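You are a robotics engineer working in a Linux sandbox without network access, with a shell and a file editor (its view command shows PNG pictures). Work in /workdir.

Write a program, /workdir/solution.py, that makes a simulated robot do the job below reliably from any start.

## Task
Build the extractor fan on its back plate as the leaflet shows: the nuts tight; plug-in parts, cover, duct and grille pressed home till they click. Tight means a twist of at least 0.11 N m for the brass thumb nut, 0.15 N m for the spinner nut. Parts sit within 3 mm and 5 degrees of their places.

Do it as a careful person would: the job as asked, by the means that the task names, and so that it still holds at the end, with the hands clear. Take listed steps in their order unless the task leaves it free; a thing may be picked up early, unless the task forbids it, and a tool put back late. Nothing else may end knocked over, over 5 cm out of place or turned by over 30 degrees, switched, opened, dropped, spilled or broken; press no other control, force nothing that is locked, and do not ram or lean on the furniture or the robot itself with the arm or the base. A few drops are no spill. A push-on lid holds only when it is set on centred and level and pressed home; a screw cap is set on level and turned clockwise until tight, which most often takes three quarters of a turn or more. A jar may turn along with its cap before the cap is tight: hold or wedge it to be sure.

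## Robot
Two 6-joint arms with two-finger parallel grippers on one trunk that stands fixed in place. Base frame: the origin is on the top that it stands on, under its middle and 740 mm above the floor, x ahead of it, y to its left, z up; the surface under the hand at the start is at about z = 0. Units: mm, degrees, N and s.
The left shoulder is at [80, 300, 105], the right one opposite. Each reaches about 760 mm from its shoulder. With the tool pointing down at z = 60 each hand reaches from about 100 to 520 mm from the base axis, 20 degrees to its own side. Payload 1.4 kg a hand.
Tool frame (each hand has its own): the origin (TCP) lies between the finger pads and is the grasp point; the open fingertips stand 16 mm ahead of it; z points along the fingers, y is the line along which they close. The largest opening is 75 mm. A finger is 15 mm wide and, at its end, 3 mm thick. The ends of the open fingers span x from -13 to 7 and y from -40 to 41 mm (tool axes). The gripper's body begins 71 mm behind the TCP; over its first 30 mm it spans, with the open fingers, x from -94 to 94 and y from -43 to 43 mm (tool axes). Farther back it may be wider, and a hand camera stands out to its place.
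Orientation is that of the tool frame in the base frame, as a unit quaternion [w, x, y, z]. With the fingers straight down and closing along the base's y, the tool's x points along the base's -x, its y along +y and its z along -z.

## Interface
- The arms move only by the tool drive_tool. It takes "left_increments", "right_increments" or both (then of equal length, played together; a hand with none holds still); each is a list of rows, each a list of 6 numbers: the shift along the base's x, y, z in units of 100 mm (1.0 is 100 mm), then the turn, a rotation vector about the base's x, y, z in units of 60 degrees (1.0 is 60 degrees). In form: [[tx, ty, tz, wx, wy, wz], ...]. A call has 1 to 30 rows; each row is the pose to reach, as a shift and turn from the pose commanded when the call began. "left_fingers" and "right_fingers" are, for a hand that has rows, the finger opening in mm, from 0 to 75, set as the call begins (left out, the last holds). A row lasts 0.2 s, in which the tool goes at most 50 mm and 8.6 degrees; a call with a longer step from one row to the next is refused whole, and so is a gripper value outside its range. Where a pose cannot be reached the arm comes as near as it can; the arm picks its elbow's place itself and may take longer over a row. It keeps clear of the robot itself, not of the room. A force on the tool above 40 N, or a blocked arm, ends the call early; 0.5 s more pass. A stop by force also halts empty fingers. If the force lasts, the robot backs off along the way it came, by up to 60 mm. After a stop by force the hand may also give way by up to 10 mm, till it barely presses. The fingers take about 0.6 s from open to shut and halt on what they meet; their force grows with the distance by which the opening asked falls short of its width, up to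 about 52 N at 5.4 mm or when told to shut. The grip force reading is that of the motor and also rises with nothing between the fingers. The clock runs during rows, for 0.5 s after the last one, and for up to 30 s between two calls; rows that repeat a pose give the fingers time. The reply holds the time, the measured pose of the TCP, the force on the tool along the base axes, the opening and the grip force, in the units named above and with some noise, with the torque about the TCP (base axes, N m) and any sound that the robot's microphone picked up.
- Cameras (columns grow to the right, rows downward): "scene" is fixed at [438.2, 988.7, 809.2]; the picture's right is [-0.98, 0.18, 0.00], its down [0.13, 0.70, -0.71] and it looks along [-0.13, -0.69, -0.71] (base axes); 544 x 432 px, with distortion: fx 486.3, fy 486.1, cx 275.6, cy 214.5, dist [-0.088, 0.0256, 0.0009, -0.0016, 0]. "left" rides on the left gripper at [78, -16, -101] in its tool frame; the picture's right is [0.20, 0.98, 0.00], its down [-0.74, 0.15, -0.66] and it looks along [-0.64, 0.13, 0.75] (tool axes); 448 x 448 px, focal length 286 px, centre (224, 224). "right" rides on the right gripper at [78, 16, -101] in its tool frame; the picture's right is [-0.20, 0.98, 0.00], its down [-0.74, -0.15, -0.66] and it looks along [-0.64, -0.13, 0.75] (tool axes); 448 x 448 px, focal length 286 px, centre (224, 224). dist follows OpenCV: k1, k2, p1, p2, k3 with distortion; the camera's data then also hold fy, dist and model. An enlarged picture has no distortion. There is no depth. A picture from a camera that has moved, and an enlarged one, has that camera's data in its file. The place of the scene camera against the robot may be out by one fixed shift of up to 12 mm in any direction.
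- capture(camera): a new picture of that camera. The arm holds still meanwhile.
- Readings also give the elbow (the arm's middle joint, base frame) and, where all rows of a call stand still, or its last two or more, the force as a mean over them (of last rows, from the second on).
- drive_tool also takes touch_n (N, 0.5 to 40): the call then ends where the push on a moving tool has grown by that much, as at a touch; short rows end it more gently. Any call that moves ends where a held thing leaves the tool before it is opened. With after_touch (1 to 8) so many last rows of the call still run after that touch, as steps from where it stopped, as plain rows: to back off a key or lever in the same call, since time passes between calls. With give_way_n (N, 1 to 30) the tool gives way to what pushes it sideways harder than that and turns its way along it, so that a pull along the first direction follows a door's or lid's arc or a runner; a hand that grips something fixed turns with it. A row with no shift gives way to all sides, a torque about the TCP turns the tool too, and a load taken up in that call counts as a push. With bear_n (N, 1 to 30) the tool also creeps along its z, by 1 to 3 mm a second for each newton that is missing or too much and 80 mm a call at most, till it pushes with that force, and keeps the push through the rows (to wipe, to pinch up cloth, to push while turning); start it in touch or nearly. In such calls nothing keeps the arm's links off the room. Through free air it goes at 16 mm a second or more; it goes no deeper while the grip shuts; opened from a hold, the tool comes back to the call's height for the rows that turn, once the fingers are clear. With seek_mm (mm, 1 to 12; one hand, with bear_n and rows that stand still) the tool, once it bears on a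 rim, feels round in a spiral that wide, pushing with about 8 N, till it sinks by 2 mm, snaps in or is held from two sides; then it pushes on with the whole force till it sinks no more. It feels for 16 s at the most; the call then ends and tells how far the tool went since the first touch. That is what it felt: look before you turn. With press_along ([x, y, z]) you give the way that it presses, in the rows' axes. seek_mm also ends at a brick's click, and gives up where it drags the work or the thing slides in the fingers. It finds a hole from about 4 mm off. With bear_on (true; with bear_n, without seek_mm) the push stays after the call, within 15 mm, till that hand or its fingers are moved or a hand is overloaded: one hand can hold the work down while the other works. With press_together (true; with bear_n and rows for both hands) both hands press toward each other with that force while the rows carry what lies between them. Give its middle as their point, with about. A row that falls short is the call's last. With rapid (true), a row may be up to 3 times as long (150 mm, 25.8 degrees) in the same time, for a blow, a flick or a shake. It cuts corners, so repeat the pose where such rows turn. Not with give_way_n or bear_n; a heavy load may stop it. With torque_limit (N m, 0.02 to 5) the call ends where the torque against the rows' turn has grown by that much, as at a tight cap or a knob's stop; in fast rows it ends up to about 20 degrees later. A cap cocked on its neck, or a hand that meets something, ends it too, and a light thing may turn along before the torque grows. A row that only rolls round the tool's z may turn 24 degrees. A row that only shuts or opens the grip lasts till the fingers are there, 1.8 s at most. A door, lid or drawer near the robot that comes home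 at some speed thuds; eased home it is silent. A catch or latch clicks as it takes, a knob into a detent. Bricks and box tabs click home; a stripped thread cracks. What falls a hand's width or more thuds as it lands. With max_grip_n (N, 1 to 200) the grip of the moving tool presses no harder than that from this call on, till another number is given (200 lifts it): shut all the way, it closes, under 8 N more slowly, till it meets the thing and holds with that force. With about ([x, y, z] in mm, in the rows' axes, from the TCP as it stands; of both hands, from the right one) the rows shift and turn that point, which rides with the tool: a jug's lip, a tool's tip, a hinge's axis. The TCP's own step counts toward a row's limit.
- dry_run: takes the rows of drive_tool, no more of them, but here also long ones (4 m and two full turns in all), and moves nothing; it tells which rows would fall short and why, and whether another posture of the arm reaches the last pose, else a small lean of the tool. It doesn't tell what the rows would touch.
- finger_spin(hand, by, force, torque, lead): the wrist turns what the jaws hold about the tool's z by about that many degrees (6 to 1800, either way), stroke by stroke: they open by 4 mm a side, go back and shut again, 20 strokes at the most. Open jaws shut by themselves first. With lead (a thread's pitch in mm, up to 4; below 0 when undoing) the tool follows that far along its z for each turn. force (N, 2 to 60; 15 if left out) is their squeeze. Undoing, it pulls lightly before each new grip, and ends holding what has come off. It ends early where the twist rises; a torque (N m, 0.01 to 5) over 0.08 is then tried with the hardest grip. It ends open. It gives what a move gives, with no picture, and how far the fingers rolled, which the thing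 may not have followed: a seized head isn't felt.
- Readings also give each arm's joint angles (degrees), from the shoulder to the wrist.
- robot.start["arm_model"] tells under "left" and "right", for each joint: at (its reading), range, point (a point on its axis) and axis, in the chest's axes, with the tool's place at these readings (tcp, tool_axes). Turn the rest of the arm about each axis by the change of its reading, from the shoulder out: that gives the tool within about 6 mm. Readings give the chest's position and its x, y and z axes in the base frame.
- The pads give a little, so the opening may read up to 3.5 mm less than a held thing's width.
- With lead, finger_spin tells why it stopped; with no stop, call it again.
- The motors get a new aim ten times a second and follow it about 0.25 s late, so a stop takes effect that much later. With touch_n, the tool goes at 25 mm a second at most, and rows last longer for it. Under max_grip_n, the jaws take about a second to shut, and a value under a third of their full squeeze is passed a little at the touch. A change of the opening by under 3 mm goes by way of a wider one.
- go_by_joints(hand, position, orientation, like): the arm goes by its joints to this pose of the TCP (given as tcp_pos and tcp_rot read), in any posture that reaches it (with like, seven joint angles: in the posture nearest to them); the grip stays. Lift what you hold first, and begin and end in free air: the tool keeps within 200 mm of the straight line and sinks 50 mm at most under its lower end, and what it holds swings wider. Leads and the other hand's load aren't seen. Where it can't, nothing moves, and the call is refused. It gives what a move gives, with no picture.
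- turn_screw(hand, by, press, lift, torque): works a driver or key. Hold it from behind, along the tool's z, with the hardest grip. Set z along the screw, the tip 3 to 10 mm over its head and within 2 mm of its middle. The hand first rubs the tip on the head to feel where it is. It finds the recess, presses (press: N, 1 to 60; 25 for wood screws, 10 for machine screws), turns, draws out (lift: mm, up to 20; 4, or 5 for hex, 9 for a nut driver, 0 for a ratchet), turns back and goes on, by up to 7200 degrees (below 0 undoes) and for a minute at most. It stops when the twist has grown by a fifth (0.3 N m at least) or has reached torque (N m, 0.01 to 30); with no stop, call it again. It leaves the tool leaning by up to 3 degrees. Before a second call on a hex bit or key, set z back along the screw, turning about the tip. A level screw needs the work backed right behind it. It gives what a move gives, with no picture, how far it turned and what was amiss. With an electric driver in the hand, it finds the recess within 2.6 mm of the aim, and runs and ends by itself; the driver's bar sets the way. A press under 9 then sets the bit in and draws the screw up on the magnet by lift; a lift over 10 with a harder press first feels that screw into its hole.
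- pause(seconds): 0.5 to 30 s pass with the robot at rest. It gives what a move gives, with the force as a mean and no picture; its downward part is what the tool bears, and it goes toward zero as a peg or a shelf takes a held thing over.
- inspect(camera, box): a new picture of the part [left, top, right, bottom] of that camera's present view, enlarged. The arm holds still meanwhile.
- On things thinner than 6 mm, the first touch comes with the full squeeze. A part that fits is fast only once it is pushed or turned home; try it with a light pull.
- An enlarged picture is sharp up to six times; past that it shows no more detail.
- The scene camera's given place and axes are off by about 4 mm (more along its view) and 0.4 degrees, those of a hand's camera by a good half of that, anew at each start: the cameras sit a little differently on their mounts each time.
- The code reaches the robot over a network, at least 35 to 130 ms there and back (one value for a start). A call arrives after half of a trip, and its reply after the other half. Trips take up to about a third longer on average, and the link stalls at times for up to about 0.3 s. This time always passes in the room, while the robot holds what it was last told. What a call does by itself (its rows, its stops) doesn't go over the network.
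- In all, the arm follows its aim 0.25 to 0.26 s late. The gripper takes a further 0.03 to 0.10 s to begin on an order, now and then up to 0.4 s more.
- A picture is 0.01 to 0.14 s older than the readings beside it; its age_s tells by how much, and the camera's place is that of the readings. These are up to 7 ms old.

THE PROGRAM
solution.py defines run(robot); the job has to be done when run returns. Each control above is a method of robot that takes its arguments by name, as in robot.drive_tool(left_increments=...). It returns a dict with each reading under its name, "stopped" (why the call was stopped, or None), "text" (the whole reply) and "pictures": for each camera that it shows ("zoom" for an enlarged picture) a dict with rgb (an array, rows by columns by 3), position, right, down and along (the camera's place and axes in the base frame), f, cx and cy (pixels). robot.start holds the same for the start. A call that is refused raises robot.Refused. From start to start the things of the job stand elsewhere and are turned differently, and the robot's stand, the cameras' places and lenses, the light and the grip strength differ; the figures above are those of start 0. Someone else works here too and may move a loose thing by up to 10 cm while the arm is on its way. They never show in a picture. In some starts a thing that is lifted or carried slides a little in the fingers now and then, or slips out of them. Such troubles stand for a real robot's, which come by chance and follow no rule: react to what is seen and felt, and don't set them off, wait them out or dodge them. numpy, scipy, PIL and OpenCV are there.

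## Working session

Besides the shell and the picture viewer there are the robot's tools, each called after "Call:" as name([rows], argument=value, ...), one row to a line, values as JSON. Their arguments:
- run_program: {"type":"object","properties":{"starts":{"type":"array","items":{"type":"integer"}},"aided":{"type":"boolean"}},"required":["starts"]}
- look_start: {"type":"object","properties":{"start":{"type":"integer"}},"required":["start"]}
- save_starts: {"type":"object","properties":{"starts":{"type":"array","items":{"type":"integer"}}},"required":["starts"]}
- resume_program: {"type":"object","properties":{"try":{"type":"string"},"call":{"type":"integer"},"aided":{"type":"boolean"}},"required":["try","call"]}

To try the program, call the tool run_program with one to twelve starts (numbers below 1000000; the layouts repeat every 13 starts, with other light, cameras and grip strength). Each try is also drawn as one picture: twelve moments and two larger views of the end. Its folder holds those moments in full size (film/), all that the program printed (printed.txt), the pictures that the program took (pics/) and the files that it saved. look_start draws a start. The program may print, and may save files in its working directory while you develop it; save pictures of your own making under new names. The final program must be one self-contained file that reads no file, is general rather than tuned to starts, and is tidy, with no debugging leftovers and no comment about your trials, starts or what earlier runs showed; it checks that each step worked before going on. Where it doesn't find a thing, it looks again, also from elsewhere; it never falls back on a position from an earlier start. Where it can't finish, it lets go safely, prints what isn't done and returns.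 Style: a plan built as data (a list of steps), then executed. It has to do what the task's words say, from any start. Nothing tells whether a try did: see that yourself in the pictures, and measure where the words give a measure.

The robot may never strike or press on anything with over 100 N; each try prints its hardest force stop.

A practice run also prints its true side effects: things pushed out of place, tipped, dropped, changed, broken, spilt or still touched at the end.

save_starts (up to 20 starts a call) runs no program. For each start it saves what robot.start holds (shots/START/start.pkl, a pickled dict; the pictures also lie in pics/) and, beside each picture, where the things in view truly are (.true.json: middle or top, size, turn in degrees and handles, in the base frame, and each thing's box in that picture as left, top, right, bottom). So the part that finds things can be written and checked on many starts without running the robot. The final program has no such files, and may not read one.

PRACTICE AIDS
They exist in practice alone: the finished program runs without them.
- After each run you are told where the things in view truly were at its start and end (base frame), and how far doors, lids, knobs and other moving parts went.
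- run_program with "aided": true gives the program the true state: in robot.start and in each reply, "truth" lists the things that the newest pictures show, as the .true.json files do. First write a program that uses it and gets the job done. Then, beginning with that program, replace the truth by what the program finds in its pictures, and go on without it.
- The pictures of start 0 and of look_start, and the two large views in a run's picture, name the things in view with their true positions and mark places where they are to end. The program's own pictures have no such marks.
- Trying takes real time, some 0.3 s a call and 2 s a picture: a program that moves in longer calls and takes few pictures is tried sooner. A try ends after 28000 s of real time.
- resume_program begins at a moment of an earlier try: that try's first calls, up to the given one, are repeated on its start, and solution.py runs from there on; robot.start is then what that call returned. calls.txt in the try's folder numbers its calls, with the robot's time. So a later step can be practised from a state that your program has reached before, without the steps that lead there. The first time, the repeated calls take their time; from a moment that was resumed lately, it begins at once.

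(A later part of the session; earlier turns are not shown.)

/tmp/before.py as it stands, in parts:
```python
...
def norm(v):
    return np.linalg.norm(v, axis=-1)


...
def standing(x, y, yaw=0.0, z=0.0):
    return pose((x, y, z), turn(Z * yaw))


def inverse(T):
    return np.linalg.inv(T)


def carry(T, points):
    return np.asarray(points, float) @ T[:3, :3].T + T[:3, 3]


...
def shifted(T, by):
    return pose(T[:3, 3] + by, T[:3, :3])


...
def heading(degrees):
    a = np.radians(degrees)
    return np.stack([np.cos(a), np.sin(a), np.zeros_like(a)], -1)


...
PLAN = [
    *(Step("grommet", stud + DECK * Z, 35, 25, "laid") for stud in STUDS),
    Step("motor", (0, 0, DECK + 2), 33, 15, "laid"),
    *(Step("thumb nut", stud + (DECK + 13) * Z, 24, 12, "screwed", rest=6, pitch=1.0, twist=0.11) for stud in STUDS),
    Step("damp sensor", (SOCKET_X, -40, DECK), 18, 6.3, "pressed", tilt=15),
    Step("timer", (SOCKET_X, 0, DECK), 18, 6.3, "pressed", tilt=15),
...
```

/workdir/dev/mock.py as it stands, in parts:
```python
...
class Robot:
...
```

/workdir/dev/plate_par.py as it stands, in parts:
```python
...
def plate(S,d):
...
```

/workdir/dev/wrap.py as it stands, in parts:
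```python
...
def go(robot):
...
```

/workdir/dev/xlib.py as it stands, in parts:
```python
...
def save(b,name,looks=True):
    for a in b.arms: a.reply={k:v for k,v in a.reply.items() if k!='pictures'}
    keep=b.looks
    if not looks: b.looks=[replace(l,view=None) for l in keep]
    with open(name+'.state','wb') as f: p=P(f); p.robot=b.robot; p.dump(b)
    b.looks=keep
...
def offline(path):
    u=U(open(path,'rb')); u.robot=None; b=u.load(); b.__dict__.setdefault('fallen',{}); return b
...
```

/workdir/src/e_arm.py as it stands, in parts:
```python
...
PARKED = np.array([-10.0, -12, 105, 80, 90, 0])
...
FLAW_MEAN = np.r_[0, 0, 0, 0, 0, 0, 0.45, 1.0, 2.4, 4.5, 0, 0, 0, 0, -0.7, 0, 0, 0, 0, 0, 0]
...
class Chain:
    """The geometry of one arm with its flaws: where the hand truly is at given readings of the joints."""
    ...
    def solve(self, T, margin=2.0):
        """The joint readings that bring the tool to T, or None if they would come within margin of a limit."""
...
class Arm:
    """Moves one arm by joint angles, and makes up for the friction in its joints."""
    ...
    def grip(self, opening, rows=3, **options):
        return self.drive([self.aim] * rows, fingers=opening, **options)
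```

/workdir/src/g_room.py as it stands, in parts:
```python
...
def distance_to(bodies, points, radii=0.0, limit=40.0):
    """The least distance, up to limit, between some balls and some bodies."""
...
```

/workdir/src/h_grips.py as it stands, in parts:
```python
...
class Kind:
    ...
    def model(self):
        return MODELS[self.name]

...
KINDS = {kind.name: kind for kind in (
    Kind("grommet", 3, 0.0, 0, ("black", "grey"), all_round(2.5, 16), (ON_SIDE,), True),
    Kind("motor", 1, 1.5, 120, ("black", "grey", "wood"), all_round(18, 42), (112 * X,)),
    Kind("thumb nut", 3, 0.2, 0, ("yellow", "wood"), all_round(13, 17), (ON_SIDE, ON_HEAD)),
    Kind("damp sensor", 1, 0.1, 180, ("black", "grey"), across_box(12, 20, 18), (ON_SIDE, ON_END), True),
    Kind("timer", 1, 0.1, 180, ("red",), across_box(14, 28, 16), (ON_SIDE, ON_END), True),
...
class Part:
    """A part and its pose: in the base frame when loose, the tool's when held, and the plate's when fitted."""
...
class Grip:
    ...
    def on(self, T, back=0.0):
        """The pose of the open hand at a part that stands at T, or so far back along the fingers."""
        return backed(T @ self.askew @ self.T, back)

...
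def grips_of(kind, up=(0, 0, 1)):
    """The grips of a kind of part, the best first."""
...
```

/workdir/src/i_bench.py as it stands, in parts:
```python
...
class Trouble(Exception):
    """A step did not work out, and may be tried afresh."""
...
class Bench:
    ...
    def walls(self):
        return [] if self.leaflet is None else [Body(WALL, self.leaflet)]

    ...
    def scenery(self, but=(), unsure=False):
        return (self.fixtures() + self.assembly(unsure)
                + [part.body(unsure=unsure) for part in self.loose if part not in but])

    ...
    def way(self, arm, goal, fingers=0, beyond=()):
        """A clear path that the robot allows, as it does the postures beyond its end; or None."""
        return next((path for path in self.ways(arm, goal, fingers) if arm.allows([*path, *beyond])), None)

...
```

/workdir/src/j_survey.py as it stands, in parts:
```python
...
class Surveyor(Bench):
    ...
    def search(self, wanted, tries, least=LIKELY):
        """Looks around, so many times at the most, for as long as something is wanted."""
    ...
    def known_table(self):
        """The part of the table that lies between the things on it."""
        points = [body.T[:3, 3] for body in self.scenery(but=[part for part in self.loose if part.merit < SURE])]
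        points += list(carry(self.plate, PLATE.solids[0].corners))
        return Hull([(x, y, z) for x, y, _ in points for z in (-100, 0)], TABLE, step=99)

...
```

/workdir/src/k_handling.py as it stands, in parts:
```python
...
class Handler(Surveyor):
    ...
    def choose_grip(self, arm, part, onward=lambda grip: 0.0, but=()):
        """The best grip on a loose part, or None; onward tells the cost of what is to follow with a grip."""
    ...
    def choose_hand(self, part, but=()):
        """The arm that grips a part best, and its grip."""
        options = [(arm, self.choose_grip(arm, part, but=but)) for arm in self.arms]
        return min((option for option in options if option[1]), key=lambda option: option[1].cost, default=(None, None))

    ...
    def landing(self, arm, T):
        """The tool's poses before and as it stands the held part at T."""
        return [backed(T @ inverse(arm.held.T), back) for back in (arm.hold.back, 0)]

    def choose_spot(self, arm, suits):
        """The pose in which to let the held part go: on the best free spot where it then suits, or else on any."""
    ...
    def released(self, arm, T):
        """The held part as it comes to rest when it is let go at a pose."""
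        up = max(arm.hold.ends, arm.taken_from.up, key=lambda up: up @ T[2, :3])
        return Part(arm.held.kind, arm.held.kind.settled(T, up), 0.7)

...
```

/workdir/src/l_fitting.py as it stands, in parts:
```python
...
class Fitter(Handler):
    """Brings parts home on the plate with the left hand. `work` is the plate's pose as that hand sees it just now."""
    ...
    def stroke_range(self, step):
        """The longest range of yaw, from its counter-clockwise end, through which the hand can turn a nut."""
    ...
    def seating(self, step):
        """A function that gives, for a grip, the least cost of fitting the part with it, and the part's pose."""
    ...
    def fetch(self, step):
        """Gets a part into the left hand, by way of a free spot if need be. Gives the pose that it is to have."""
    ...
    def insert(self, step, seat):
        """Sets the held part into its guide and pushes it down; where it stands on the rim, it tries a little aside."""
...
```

```bash
cd /workdir && cat > dev/reachmap.py <<'EOF'
import sys; sys.path.insert(0,'/workdir/dev')
from xlib import *
import mock
Arm.listen=lambda a,r:r
b=offline('/workdir/runs/051_start72/s09.state'); b.robot=mock.Robot(0)
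rel=inverse(b.plate)@b.leaflet
for a in b.arms: a.robot=b.robot; a.q=PARKED; a.chain=Chain(a.name,FLAW_MEAN)
b.loose=[]
def test(x,y,yaw):
    b.plate=standing(x,y,yaw); b.leaflet=b.plate@rel; b.fitted=[]; out=[]
    if hasattr(b,'assign_hands'): b.assign_hands()
    for step in PLAN:
        try:
            sea=b.seating(step); gs=[g for g in grips_of(step.kind) if abs(g.tilt)<=step.tilt and not g.only_to_carry]
            ok=[g for g in gs if sea(g)[0]<np.inf]
            s='%d%%'%(100*len(ok)/len(gs)) if ok else 'NONE'
            if step.finish=='screwed': f,l=b.stroke_range(step); s='%d°'%(f-l) if ok else 'NONE'
        except Trouble: s='NOROOM'
        out.append(step.name[:3]+':'+s); b.fitted.append(Part(step.kind,step.seat))
    print((x,y,yaw),*out,flush=True)
for p in eval(sys.argv[1]): test(*p)
EOF
(timeout 550 python dev/reachmap.py "[(380,220,-90),(380,20,-90),(380,420,-90),(380,-80,-90),(330,220,-90),(330,320,-90),(430,120,-90),(480,220,-90),(280,220,-90)]" > /tmp/r1.txt 2>&1 &
timeout 550 python dev/reachmap.py "[(460,134,-135),(460,64,-135),(495,99,-135),(495,170,-135),(389,64,-135),(354,170,-135),(424,28,-135),(424,100,-45),(380,220,180)]" > /tmp/r2.txt 2>&1; wait); cat /tmp/r1.txt /tmp/r2.txt
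```

```text
(380, 220, -90) gro:44% gro:100% gro:100% mot:94% thu:224° thu:220° thu:224° dam:90% tim:90% cap:100% cov:64% imp:100% spi:224° duc:66% gri:88%
(380, 20, -90) gro:44% gro:55% gro:100% mot:80% thu:192° thu:224° thu:224° dam:40% tim:20% cap:20% cov:4% imp:60% spi:168° duc:44% gri:66%
(380, 420, -90) gro:44% gro:100% gro:77% mot:94% thu:224° thu:224° thu:224° dam:100% tim:90% cap:100% cov:76% imp:100% spi:224° duc:66% gri:88%
(380, -80, -90) gro:22% gro:44% gro:44% mot:32% thu:NOROOM thu:204° thu:NOROOM dam:NONE tim:NONE cap:NONE cov:NONE imp:26% spi:NOROOM duc:33% gri:22%
(330, 220, -90) gro:44% gro:100% gro:100% mot:97% thu:224° thu:224° thu:224° dam:100% tim:90% cap:100% cov:80% imp:100% spi:220° duc:77% gri:88%
(330, 320, -90) gro:44% gro:100% gro:100% mot:97% thu:224° thu:224° thu:220° dam:100% tim:100% cap:100% cov:88% imp:100% spi:220° duc:77% gri:88%
(430, 120, -90) gro:44% gro:66% gro:100% mot:83% thu:204° thu:224° thu:220° dam:60% tim:40% cap:60% cov:28% imp:66% spi:184° duc:61% gri:66%
(480, 220, -90) gro:44% gro:66% gro:88% mot:80% thu:176° thu:224° thu:224° dam:70% tim:70% cap:60% cov:32% imp:55% spi:168° duc:50% gri:66%
(280, 220, -90) gro:44% gro:100% gro:100% mot:98% thu:224° thu:220° thu:224° dam:100% tim:100% cap:100% cov:96% imp:100% spi:220° duc:77% gri:88%
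(460, 134, -135) gro:33% gro:100% gro:55% mot:77% thu:168° thu:224° thu:224° dam:80% tim:80% cap:100% cov:48% imp:55% spi:160° duc:50% gri:55%
(460, 64, -135) gro:22% gro:66% gro:55% mot:56% thu:NOROOM thu:196° thu:224° dam:80% tim:70% cap:60% cov:32% imp:33% spi:112° duc:38% gri:44%
(495, 99, -135) gro:22% gro:22% gro:44% mot:45% thu:NOROOM thu:168° thu:212° dam:80% tim:70% cap:60% cov:32% imp:33% spi:NONE duc:38% gri:44%
(495, 170, -135) gro:33% gro:100% gro:55% mot:66% thu:112° thu:200° thu:224° dam:80% tim:80% cap:100% cov:48% imp:46% spi:132° duc:44% gri:44%
(389, 64, -135) gro:44% gro:100% gro:66% mot:85% thu:208° thu:224° thu:224° dam:90% tim:80% cap:100% cov:52% imp:75% spi:192° duc:61% gri:66%
(354, 170, -135) gro:44% gro:100% gro:88% mot:95% thu:224° thu:224° thu:220° dam:100% tim:90% cap:100% cov:80% imp:100% spi:224° duc:66% gri:88%
(424, 28, -135) gro:33% gro:55% gro:55% mot:66% thu:NONE thu:220° thu:220° dam:80% tim:70% cap:60% cov:32% imp:46% spi:132° duc:44% gri:44%
(424, 100, -45) gro:100% gro:66% gro:55% mot:83% thu:220° thu:224° thu:208° dam:10% tim:NONE cap:20% cov:NONE imp:60% spi:180° duc:61% gri:66%
(380, 220, 180) gro:100% gro:55% gro:77% mot:94% thu:224° thu:224° thu:224° dam:70% tim:100% cap:100% cov:100% imp:100% spi:220° duc:66% gri:88%
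```

```bash
cd /workdir && cat > dev/lay.py <<'EOF'
import sys,glob,re; sys.path.insert(0,'/workdir/dev')
from xlib import *
L={}
for f in sorted(glob.glob('/workdir/runs/05[01]_*/log.txt')):
    n=int(f.split('start')[1].split('/')[0])%13
    for l in open(f):
        if 'SURVEY' in l:
            m=re.search(r'plate \[\s*([-\d.]+)\s+([-\d.]+)\s*\] ([-\d.]+) leaflet \(array\(\[\s*([-\d.]+)\s*,\s*([-\d.]+)\s*\]\), np.float64\(([-\d.]+)',l)
            parts=[(k,float(x),float(y)) for k,x,y,me in re.findall(r'(\w{4})\((-?\d+),(-?\d+)\|([\d.]+)\)',l) if float(me)>=.5]
            L[n]=([float(v) for v in m.groups()],parts)
if __name__=='__main__':
    by={}
    for n,(p,parts) in sorted(L.items()):
        P=standing(*p[:3]); d=[(round(min(np.hypot(x-60,y-300),np.hypot(x-60,y+300))),k) for k,x,y in parts]
        print(n,np.round(p[:3]),'robot in plate frame',carry(inverse(P),(0,0,0))[:2].round(),'leaflet',carry(inverse(P),(p[3],p[4],0))[:2].round(),len(parts),'far',sorted(d)[-2:],'near',sorted(d)[0],'mast',round(min(np.hypot(x,y) for k,x,y in parts)))
        for k,x,y in parts: by.setdefault(k,[]).append(carry(inverse(P),(x,y,0))[:2])
    for k,v in by.items(): print(k,len(v),np.min(v,0).round(),np.max(v,0).round())
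EOF
python dev/lay.py
```

```text
0 [ 425.  169. -135.] robot in plate frame [ 420. -181.] leaflet [  0. 332.] 15 far [(566, 'grom'), (586, 'duct')] near (185, 'time') mast 120
1 [380. 319. -90.] robot in plate frame [ 319. -380.] leaflet [ 52. 338.] 15 far [(555, 'grom'), (653, 'cove')] near (83, 'thum') mast 164
2 [ 389.  133. -135.] robot in plate frame [ 369. -180.] leaflet [ 29. 326.] 15 far [(549, 'duct'), (628, 'grom')] near (124, 'moto') mast 76
3 [ 424.   99. -135.] robot in plate frame [ 369. -232.] leaflet [ 96. 330.] 15 far [(586, 'duct'), (609, 'thum')] near (152, 'impe') mast 105
4 [381. 221. -90.] robot in plate frame [ 219. -381.] leaflet [ 33. 331.] 15 far [(505, 'time'), (598, 'damp')] near (171, 'thum') mast 126
5 [379. 120. -90.] robot in plate frame [ 119. -380.] leaflet [-69. 334.] 15 far [(495, 'thum'), (638, 'cove')] near (146, 'grom') mast 125
6 [378. 223. -90.] robot in plate frame [ 223. -378.] leaflet [ 34. 327.] 15 far [(497, 'cove'), (529, 'impe')] near (188, 'thum') mast 231
7 [ 425.   99. -135.] robot in plate frame [ 370. -232.] leaflet [ 47. 332.] 15 far [(512, 'moto'), (612, 'duct')] near (167, 'time') mast 116
8 [382. 222. -90.] robot in plate frame [ 223. -382.] leaflet [ 44. 336.] 15 far [(503, 'thum'), (607, 'time')] near (142, 'grom') mast 251
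9 [ 425.  100. -135.] robot in plate frame [ 372. -228.] leaflet [ 65. 341.] 15 far [(487, 'grom'), (663, 'duct')] near (187, 'capa') mast 163
10 [ 460.  134. -135.] robot in plate frame [ 419. -232.] leaflet [  8. 338.] 15 far [(618, 'grom'), (625, 'duct')] near (165, 'grom') mast 201
11 [380. 221. -90.] robot in plate frame [ 218. -382.] leaflet [ 13. 337.] 15 far [(476, 'cove'), (512, 'moto')] near (94, 'grom') mast 121
12 [ 424.  169. -135.] robot in plate frame [ 418. -183.] leaflet [ 47. 301.] 15 far [(562, 'gril'), (656, 'duct')] near (158, 'cove') mast 101
capa 13 [  91. -236.] [443. 156.]
cove 13 [199. -45.] [515. 278.]
damp 13 [  99. -261.] [411. 255.]
duct 13 [-281.   51.] [-197.  138.]
gril 13 [-353. -265.] [-177.  -64.]
grom 39 [-356. -250.] [344. 167.]
impe 13 [146. -16.] [463. 153.]
moto 13 [-133. -255.] [383. 165.]
spin 13 [-151. -276.] [509. 160.]
thum 39 [-174. -278.] [397. 191.]
time 13 [  50. -182.] [454. 262.]
```

```bash
cd /workdir && cat > dev/farmap.py <<'EOF'
import sys; sys.path.insert(0,'/workdir/dev')
from xlib import *
import mock
Arm.listen=lambda a,r:r; Arm.allows=lambda a,p:True
b=offline('/workdir/runs/051_start72/s09.state'); b.robot=mock.Robot(0)
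for a in b.arms: a.robot=b.robot; a.q=PARKED; a.chain=Chain(a.name,FLAW_MEAN)
b.plate=b.leaflet=None; b.fitted=[]; arm=b.arms[0]
def can(kind,at,yaw,arms):
    p=Part(kind,standing(*at[:2],yaw),.8); b.loose=[p]; return any(b.choose_grip(a,p) for a in arms)
for kind in list(KINDS.values())[int(sys.argv[1])::2]:
    far=[];near=[];mast=[]
    for yaw in (np.arange(0,kind.period,kind.period/6) if kind.period else [0]):
        lo,hi=500,760
        while hi-lo>5:
            m=(lo+hi)/2; lo,hi=(m,hi) if can(kind,arm.chain.base+m*X,yaw,[arm]) else (lo,m)
        far.append(int(lo))
        lo,hi=40,200
        while hi-lo>6:
            m=(lo+hi)/2; lo,hi=(lo,m) if can(kind,arm.chain.base+m*heading(-20),yaw,[arm]) else (m,hi)
        near.append(int(hi))
        lo,hi=40,200
        while hi-lo>6:
            m=(lo+hi)/2; lo,hi=(lo,m) if can(kind,m*heading(-30),yaw,b.arms) else (m,hi)
        mast.append(int(hi))
    print(kind.name,'far',far,'foot',near,'mast',mast,flush=True)
EOF
(timeout 550 python dev/farmap.py 0 > /tmp/r1.txt 2>&1 & timeout 550 python dev/farmap.py 1 > /tmp/r2.txt 2>&1; wait); cat /tmp/r1.txt /tmp/r2.txt
```

```text
grommet far [654] foot [65] mast [60]
thumb nut far [674] foot [65] mast [55]
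timer far [674, 674, 670, 674, 670, 674] foot [70, 65, 70, 70, 65, 75] mast [50, 60, 55, 60, 50, 60]
cover far [573, 670, 735, 739, 735, 670] foot [70, 60, 45, 50, 75, 70] mast [45, 45, 45, 45, 45, 50]
spinner nut far [654] foot [70] mast [55]
grille far [674] foot [70] mast [55]
motor far [674, 674, 674, 674, 674, 674] foot [65, 70, 65, 65, 70, 65] mast [50, 55, 55, 50, 55, 55]
damp sensor far [674, 674, 670, 674, 670, 674] foot [70, 65, 70, 70, 65, 70] mast [50, 60, 55, 60, 50, 55]
capacitor far [674] foot [65] mast [55]
impeller far [674, 674, 674, 674, 674, 674] foot [70, 70, 70, 70, 70, 70] mast [50, 55, 55, 55, 55, 55]
duct far [674] foot [45] mast [70]
```

```bash
cd /workdir && cat > solution.py <<'EOF'
import sys; sys.path.insert(0,'/workdir/dev')
import wrap as W
del W.PLAN[4:]
def run(robot):
    W.go(robot)
EOF
```

```text
(no output)
```

Call:
run_program(starts=[85,80], aided=true)

```text
start 85: the program ran to its end; ended at 388 s after 249 calls; force stops 0; side effects: none; picture: runs/056_start85/film.png
truly, at the start (base frame, mm): motor grommet middle [391.0, 259.0, 5.0], turned 9.0 degrees; motor grommet middle [259.0, 128.0, 5.0], turned 92.0 degrees; motor grommet middle [251.0, 230.0, 5.0], turned -171.0 degrees; fan motor middle [499.0, -43.0, 39.0], turned 46.0 degrees; impeller middle [346.0, -138.0, 15.0], turned 52.0 degrees; brass thumb nut middle [111.0, -29.0, 11.0], turned -100.0 degrees; brass thumb nut middle [305.0, 258.0, 11.0], turned 157.0 degrees; brass thumb nut middle [189.0, 132.0, 11.0], turned 165.0 degrees; spinner nut middle [217.0, 2.0, 10.0], turned 110.0 degrees; motor capacitor middle [149.0, -117.0, 16.0], turned -101.0 degrees; timer module middle [16.0, -136.0, 15.0], turned 108.0 degrees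; damp sensor middle [312.0, -309.0, 13.0], turned 175.0 degrees; wiring cover middle [240.0, -68.0, 21.0], turned 133.0 degrees; fan duct middle [665.0, 217.0, 46.0], turned 163.0 degrees; fan grille middle [545.0, 432.0, 12.0], turned 158.0 degrees; fan leaflet middle [628.0, -166.0, 133.0], turned -139.0 degrees
truly, at the end (base frame, mm): motor grommet middle [382.0, 88.0, 23.0], turned 42.0 degrees; motor grommet middle [455.0, 68.0, 23.0], turned 91.0 degrees; motor grommet middle [435.0, 141.0, 23.0], turned 121.0 degrees; fan motor middle [413.0, 95.0, 59.0], turned 105.0 degrees; impeller middle [346.0, -138.0, 15.0], turned 52.0 degrees; brass thumb nut middle [111.0, -29.0, 11.0], turned -100.0 degrees; brass thumb nut middle [305.0, 258.0, 11.0], turned 157.0 degrees; brass thumb nut middle [189.0, 132.0, 11.0], turned 165.0 degrees; spinner nut middle [217.0, 2.0, 10.0], turned 110.0 degrees; motor capacitor middle [149.0, -117.0, 16.0], turned -101.0 degrees; timer module middle [16.0, -136.0, 15.0], turned 108.0 degrees; damp sensor middle [312.0, -309.0, 13.0], turned 175.0 degrees; wiring cover middle [240.0, -68.0, 21.0], turned 133.0 degrees; fan duct middle [665.0, 217.0, 46.0], turned 163.0 degrees; fan grille middle [545.0, 432.0, 12.0], turned 158.0 degrees; fan leaflet middle [628.0, -166.0, 133.0], turned -139.0 degrees

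start 80: the program ran to its end; ended at 460 s after 315 calls; force stops 0; side effects: none; picture: runs/056_start80/film.png
truly, at the start (base frame, mm): motor grommet middle [535.0, 90.0, 5.0], turned 42.0 degrees; motor grommet middle [684.0, 339.0, 5.0], turned -63.0 degrees; motor grommet middle [256.0, 236.0, 5.0], turned 84.0 degrees; fan motor middle [132.0, 204.0, 39.0], turned -45.0 degrees; impeller middle [301.0, -105.0, 15.0], turned -54.0 degrees; brass thumb nut middle [268.0, 6.0, 11.0], turned 104.0 degrees; brass thumb nut middle [462.0, 256.0, 11.0], turned -103.0 degrees; brass thumb nut middle [235.0, -15.0, 11.0], turned 99.0 degrees; spinner nut middle [252.0, 176.0, 10.0], turned 94.0 degrees; motor capacitor middle [76.0, 16.0, 16.0], turned -148.0 degrees; timer module middle [131.0, -64.0, 15.0], turned -139.0 degrees; damp sensor middle [159.0, -118.0, 13.0], turned -116.0 degrees; wiring cover middle [273.0, -254.0, 21.0], turned 24.0 degrees; fan duct middle [602.0, 219.0, 46.0], turned -132.0 degrees; fan grille middle [327.0, 446.0, 12.0], turned -84.0 degrees; fan leaflet middle [597.0, -116.0, 133.0], turned -131.0 degrees
truly, at the end (base frame, mm): motor grommet middle [400.0, 177.0, 23.0], turned 73.0 degrees; motor grommet middle [346.0, 123.0, 23.0], turned -31.0 degrees; motor grommet middle [419.0, 104.0, 23.0], turned 56.0 degrees; fan motor middle [392.0, 144.0, 59.0], turned -15.0 degrees; impeller middle [301.0, -105.0, 15.0], turned -54.0 degrees; brass thumb nut middle [268.0, 6.0, 11.0], turned 104.0 degrees; brass thumb nut middle [462.0, 256.0, 11.0], turned -103.0 degrees; brass thumb nut middle [235.0, -15.0, 11.0], turned 99.0 degrees; spinner nut middle [252.0, 176.0, 10.0], turned 94.0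 degrees; motor capacitor middle [76.0, 16.0, 16.0], turned -148.0 degrees; timer module middle [131.0, -64.0, 15.0], turned -139.0 degrees; damp sensor middle [159.0, -118.0, 13.0], turned -116.0 degrees; wiring cover middle [273.0, -254.0, 21.0], turned 24.0 degrees; fan duct middle [602.0, 219.0, 46.0], turned -132.0 degrees; fan grille middle [327.0, 446.0, 12.0], turned -84.0 degrees; fan leaflet middle [597.0, -116.0, 133.0], turned -131.0 degrees
Trying again: the left arm has no clear way.
Trying again: the left arm cannot reach.
```

```bash
cd /workdir && cp backup/solution_055.py solution.py; for n in 85 80; do awk '/STEP 3/{f=1} f' runs/056_start$n/log.txt | grep -v "trim\|look \|sight" | cut -c1-170 | head -48; echo; done
```

```text
  330 STEP 3 motor
  330   pick left motor [509. -51.] tilt -31 skew 0
  336    loose motor m 0.57 644 moved [-0.1 -0.2  0.   0.   0.   0.3] rise -0.1 up [0. 0. 1.] d019
  349    held w 41.3 m 0.64 off [ 0.5  0.3  1.5 -0.4  0.2  0.2] d020
  374    push to 7 3.0 N -> rel [ 0.4  0.7 -0.1] F [3.3, -2.1, 2.0] catches 0 w 41.3
  375    push to 0.0 3.0 N -> rel [ 0.6  0.5 -0.8] F [2.2, -1.1, 5.8] catches 0 w 41.3
  381    fitted? motor m 0.64 1098 off [ 0.9  0.1 -0.1  0.   0.  -0.1] sd [0.  0.2 0.1 0.1 0.1 0.1]
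  381 PRINT Fitted: motor
  388 END cpu 53 145 calls 59 pics 227 MB

  379 STEP 3 motor
  379   pick left motor [124. 195.] tilt 0 skew 0
  385    loose motor m 0.67 466 moved [ 0.3  1.   0.   0.   0.  -0.1] rise -0.3 up [0. 0. 1.] d021
  385     notice pic 55 + damp sensor(509,344|0.36) -
  399    held w 40.8 m 0.74 off [ -7.    0.8  -0.4  -0.5 -14.1  -2.9] d022
  399 TROUBLE Trouble('the left arm has no clear way') ['install', 'approach', 'travel']
  399 PRINT Trying again: the left arm has no clear way.
  399   put_down left motor
  404    WATCH m 0.05 best 0.73 moved [ -7.2  -0.4  -2.3   1.4 -19.4  -3.5] d023
  413 PRINT Trying again: the left arm cannot reach.
  416 STEP 3 motor
  416   pick left motor [278. 280.] tilt 0 skew 0
  420    loose motor m 0.73 612 moved [1.1 0.7 0.  0.  0.  0.4] rise -0.5 up [0. 0. 1.] d024
  433    held w 40.9 m 0.67 off [-0.8  0.5 -1.7 -0.4 -1.4 -0.1] d025
  448    push to 7 3.0 N -> rel [1.8 0.4 1. ] F [4.4, -2.2, 0.4] catches 0 w 40.9
  450    push to 0.0 3.0 N -> rel [ 1.4 -0.4 -0.9] F [4.7, -1.9, 4.7] catches 0 w 40.9
  456    fitted? motor m 0.63 853 off [ 0.   0.6 -0.9  0.4  0.4  0. ] sd [0.1 0.  0.2 0.1 0.1 0.1]
  456 PRINT Fitted: motor
  460 END cpu 59 190 calls 69 pics 229 MB
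```

```bash
cd /workdir && cat > dev/strip.py <<'EOF'
import sys,glob,os
from PIL import Image,ImageDraw
d,t0,t1=glob.glob('/workdir/runs/'+sys.argv[1])[0],float(sys.argv[2]),float(sys.argv[3]); size=int(sys.argv[4]) if len(sys.argv)>4 else 260
T={int(l.split()[0]):float(l.split()[1]) for l in open(d+'/calls.txt') if l[0].isdigit()}
fs=sorted((int(os.path.basename(f).split('_')[0]),f) for f in glob.glob(d+'/pics/*.png'))
fs=[(n,f) for n,f in fs if t0<=T.get(n,-1)<=t1]; c=1560//size; fs=fs[:c*5]; print(len(fs))
S=Image.new('RGB',(c*size,-(-len(fs)//c)*size))
for k,(n,f) in enumerate(fs):
    im=Image.open(f).convert('RGB').resize((size,size)); ImageDraw.Draw(im).text((3,3),'%s %.0fs'%(os.path.basename(f)[:-4],T[n]),fill=(255,255,0)); S.paste(im,(k%c*size,k//c*size))
S.save('/tmp/s.png')
EOF
python dev/strip.py 055_start85 325 640; grep -c "capture\|inspect" runs/055_start85/calls.txt; ls runs/055_start85/pics | sort -n | grep png | sed -n '1,8p' | tr '\n' ' '; grep "capture\|inspect" runs/055_start85/calls.txt | head -6
```

```text
30
238
000_left.png 000_right.png 000_scene.png 011_right.png 021_left.png 027_left.png 032_left.png 040_right.png 9 17.3 s capture
17 35.4 s capture
22 45.6 s capture
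26 49.3 s capture
32 63.0 s capture
37 73.4 s capture
```

View /tmp/s.png

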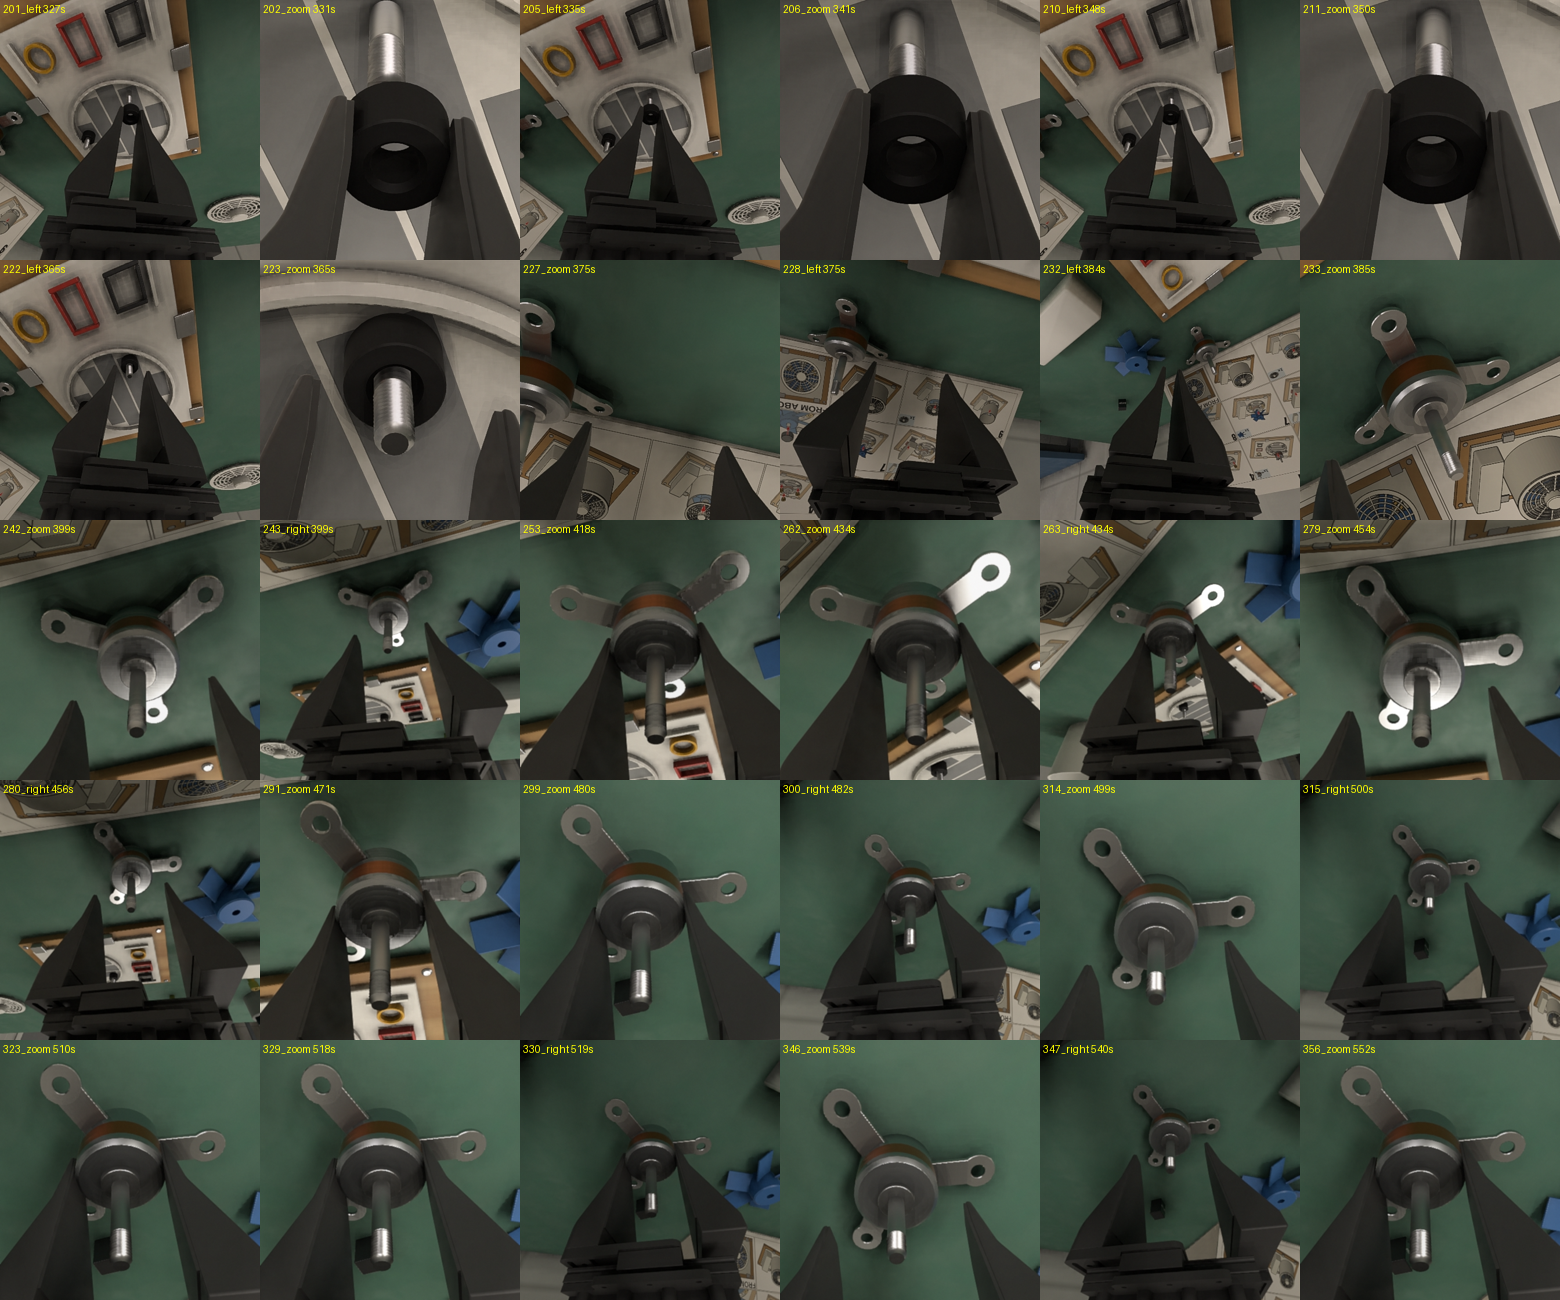

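```bash
cd /workdir && cat > dev/plansim.py <<'EOF'
"""Planning-only simulation on random layouts."""
import sys; sys.path.insert(0,'/workdir/dev')
from xlib import *
import mock,lay
Arm.listen=lambda a,r:r; Arm.allows=lambda a,p:True
trace=[]
def pick(b,arm,part,grip):
    b.travel(arm,arm.chain.solve(grip.on(part.T,grip.back),1.0),grip.opening)
    arm.hold,arm.taken_from=grip,part; arm.held=Part(part.kind,inverse(grip.T),.8); b.loose.remove(part); arm.opening=grip.width
    trace.append('%s%d(%.0f,%.0f)'%(arm.name[0],grip.tilt,*part.T[:2,3])+('' if part.kind is b.want else part.kind.name[:4]))
def travel(b,arm,goal,fingers=None):
    if b.way(arm,goal,fingers or 0) is None: raise Trouble('no way')
    arm.q=goal
    if fingers: arm.opening=fingers
def put_down(b,arm,suits=bool):
    T=b.choose_spot(arm,suits); b.travel(arm,arm.chain.solve(b.landing(arm,T)[0])); p=b.released(arm,T); b.loose.append(p); arm.held=None; arm.opening=arm.hold.opening; return p
Fitter.pick,Fitter.travel,Fitter.put_down=pick,travel,put_down
Fitter.find=lambda b,kind:[p for p in b.loose if p.kind is kind]
def base():
    b=offline('/workdir/runs/056_start85/s02.state'); b.robot=mock.Robot.__new__(mock.Robot)
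    for a in b.arms: a.robot=b.robot; a.q=PARKED
    if not hasattr(b,'worker'): b.worker,b.helper=b.arms
    return b
def random_layout(seed):
    b=base(); rng=np.random.default_rng(seed); p,_=lay.L[rng.integers(13)]
    b.plate=standing(*p[:3]); b.leaflet=b.plate@standing(rng.uniform(-70,100),334,rng.uniform(-4,4)); b.fitted=[]; b.loose=[]
    for kind in sorted(KINDS.values(),key=lambda k:-k.bulk):
        pool=[carry(inverse(standing(*q[:3])),(x,y,0)) for q,ps in lay.L.values() for k,x,y in ps if k==kind.name[:4]]
        for _ in range(kind.count):
            while True:
                at=carry(b.plate,pool[rng.integers(len(pool))]+rng.normal(0,45,3)*(1,1,0)); part=Part(kind,standing(*at[:2],rng.uniform(0,360)),.8)
                if 130<min(norm(part.centre-(80,s*300,105)) for s in (1,-1))<646 and at[0]>0 and carry(inverse(b.plate),at)[0]<530 and carry(inverse(b.plate),at)[1]>-290 and distance_to(b.scenery()+b.walls(),carry(part.T,kind.model.cloud))>20 and not(abs((l:=carry(inverse(b.leaflet),at))[0])<250 and l[1]>-100): break
            b.loose.append(part)
    b.table=b.known_table(); return b
def play(b,steps):
    out=[]
    for step in steps:
        trace.clear(); b.want=step.kind; t=time.process_time()
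        for k in range(2):
            try:
                for a in b.arms:
                    if a.held: b.put_down(a)
                seat=b.fetch(step); arm=b.worker
                b.travel(arm,arm.chain.solve(shifted(b.plate@seat,Z*step.start)@inverse(arm.held.T),0.5)); break
            except Trouble as e: trace.append('!!'+str(e))
        else:
            trace.append('FAILED'); seat=step.seat
            for p in [p for p in b.loose if p.kind is step.kind][:not any(a.held and a.held.kind is step.kind for a in b.arms)]: b.loose.remove(p)
            for a in b.arms: a.q=PARKED
        for a in b.arms: a.held=None
        b.fitted.append(Part(step.kind,seat))
        if len(trace)>2 or 'FAILED' in trace: out.append('%s[%.0fs]: %s'%(step.name,time.process_time()-t,' '.join(trace)))
    return out
if __name__=='__main__':
    for seed in eval(sys.argv[1]):
        t=time.process_time()
        if seed<0:
            b=base(); m=next(p for p in b.loose if p.kind.name=='motor'); m.T=shifted(m.T,(-35,-30,0)); r=play(b,PLAN[3:4])
        else: b=random_layout(seed); r=play(b,PLAN)
        print(seed,b.plate[:2,3].round(),'%.0fs'%(time.process_time()-t),*r,sep=' | ',flush=True)
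EOF
(timeout 560 python dev/plansim.py "[-1,*range(0,40,2)]" > /tmp/r1.txt 2>&1 & timeout 560 python dev/plansim.py "range(1,40,2)" > /tmp/r2.txt 2>&1; wait); cat /tmp/r1.txt /tmp/r2.txt | cut -c1-520
```

```text
-1 | [425.  99.] | 0s
0 | [380. 221.] | 15s
2 | [460. 134.] | 13s
4 | [425. 100.] | 11s
6 | [379. 120.] | 15s
8 | [425. 100.] | 12s
10 | [460. 134.] | 14s
12 | [425.  99.] | 13s | grommet[1s]: !!no hand can grip the grommet !!no hand can grip the grommet FAILED | grommet[1s]: !!no hand can grip the grommet !!no hand can grip the grommet FAILED
14 | [380. 319.] | 11s
16 | [425.  99.] | 12s
18 | [380. 221.] | 12s
20 | [380. 221.] | 16s
22 | [460. 134.] | 14s
24 | [381. 221.] | 14s
26 | [380. 221.] | 16s
28 | [382. 222.] | 13s
30 | [380. 319.] | 14s
32 | [380. 221.] | 13s
34 | [425. 169.] | 12s
36 | [381. 221.] | 12s
38 | [424.  99.] | 12s
1 | [378. 223.] | 14s
3 | [460. 134.] | 14s | thumb nut[1s]: !!no hand can grip the thumb nut !!no hand can grip the thumb nut FAILED
5 | [382. 222.] | 15s
7 | [424. 169.] | 16s
9 | [379. 120.] | 15s
11 | [380. 319.] | 15s | grommet[3s]: l8(445,553)duct l-24(542,554) l0(320,500)
13 | [380. 221.] | 12s | damp sensor[2s]: r-8(512,-171)cove r-50(701,-166) l0(180,80)
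15 | [424. 169.] | 16s
17 | [425. 100.] | 16s
19 | [425.  99.] | 15s
21 | [424.  99.] | 14s
23 | [425. 169.] | 14s
25 | [378. 223.] | 15s
27 | [425. 169.] | 14s
29 | [424. 169.] | 16s
31 | [425.  99.] | 14s
33 | [380. 221.] | 14s
35 | [380. 319.] | 12s | damp sensor[2s]: l-38(545,-19)cove r-38(610,-43) l0(240,60)
37 | [389. 133.] | 13s
39 | [424. 169.] | 13s
```

```bash
cd /workdir && cat > /tmp/t4.py <<'EOF'
import sys; sys.path.insert(0,'/workdir/dev')
from plansim import *
def draw(b,bad=()):
    im=np.full((800,900,3),255,np.uint8); px=lambda p:np.c_[450-p[:,1]*.7+70,700-p[:,0]*.7].astype(np.int32)
    for body in b.scenery():
        for s in body.model.solids: cv2.polylines(im,[cv2.convexHull(px(carry(body.T,s.corners)))],True,(0,0,0),1)
    for p in b.loose: cv2.putText(im,p.kind.name[:4],tuple(int(v) for v in px(p.T[None,:3,3])[0]+(8,0)),0,.4,(0,0,255) if p in bad else (255,0,0))
    return im[50:760,50:850]
if __name__=='__main__':
  ims=[]
  for seed in (12,3):
    b=random_layout(seed); bad=[p for p in b.loose if b.choose_hand(p,but=b.loose)[1] is None]
    print(seed,[(p.kind.name,p.T[:2,3].round(),carry(inverse(b.leaflet),p.T[:3,3]).round(),carry(inverse(b.plate),p.T[:3,3]).round(),[round(norm(p.T[:3,3]-a.chain.base)) for a in b.arms]) for p in bad]); ims.append(draw(b,bad))
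  cv2.imwrite('/tmp/s.png',np.hstack(ims))
  for d in ((-40,-40),(-50,-20),(-30,-50),(-60,-50),(-20,-40),(-45,-55)):
    b=base(); m=next(p for p in b.loose if p.kind.name=='motor'); m.T=shifted(m.T,(*d,0)); print(d,play(b,PLAN[3:4]))
  print([(p.kind.name,p.T[:2,3].round(),round(p.merit,2)) for p in b.loose])
EOF
timeout 500 python /tmp/t4.py | cut -c1-700
```

```text
12 [('grommet', array([630.,  34.]), array([-183., -151.,    0.]), array([-98., 191.,   0.]), [643, 655])]
3 [('thumb nut', array([678.,  98.]), array([-105., -150.,    0.]), array([-129.,  180.,    0.]), [665, 730])]
(-40, -40) []
(-50, -20) []
(-30, -50) []
(-60, -50) []
(-20, -40) []
(-45, -55) []
[('grille', array([546., 434.]), np.float64(0.95)), ('impeller', array([ 347., -138.]), np.float64(0.91)), ('spinner nut', array([219.,   2.]), np.float64(0.85)), ('duct', array([666., 218.]), np.float64(0.84)), ('timer', array([  18., -136.]), np.float64(0.82)), ('cover', array([239., -76.]), np.float64(0.79)), ('thumb nut', array([113., -29.]), np.float64(0.78)), ('thumb nut', array([190., 131.]), np.float64(0.77)), ('thumb nut', array([306., 258.]), np.float64(0.77)), ('damp sensor', array([ 315., -310.]), np.float64(0.69)), ('capacitor', array([ 152., -117.]), np.float64(0.64))]
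```

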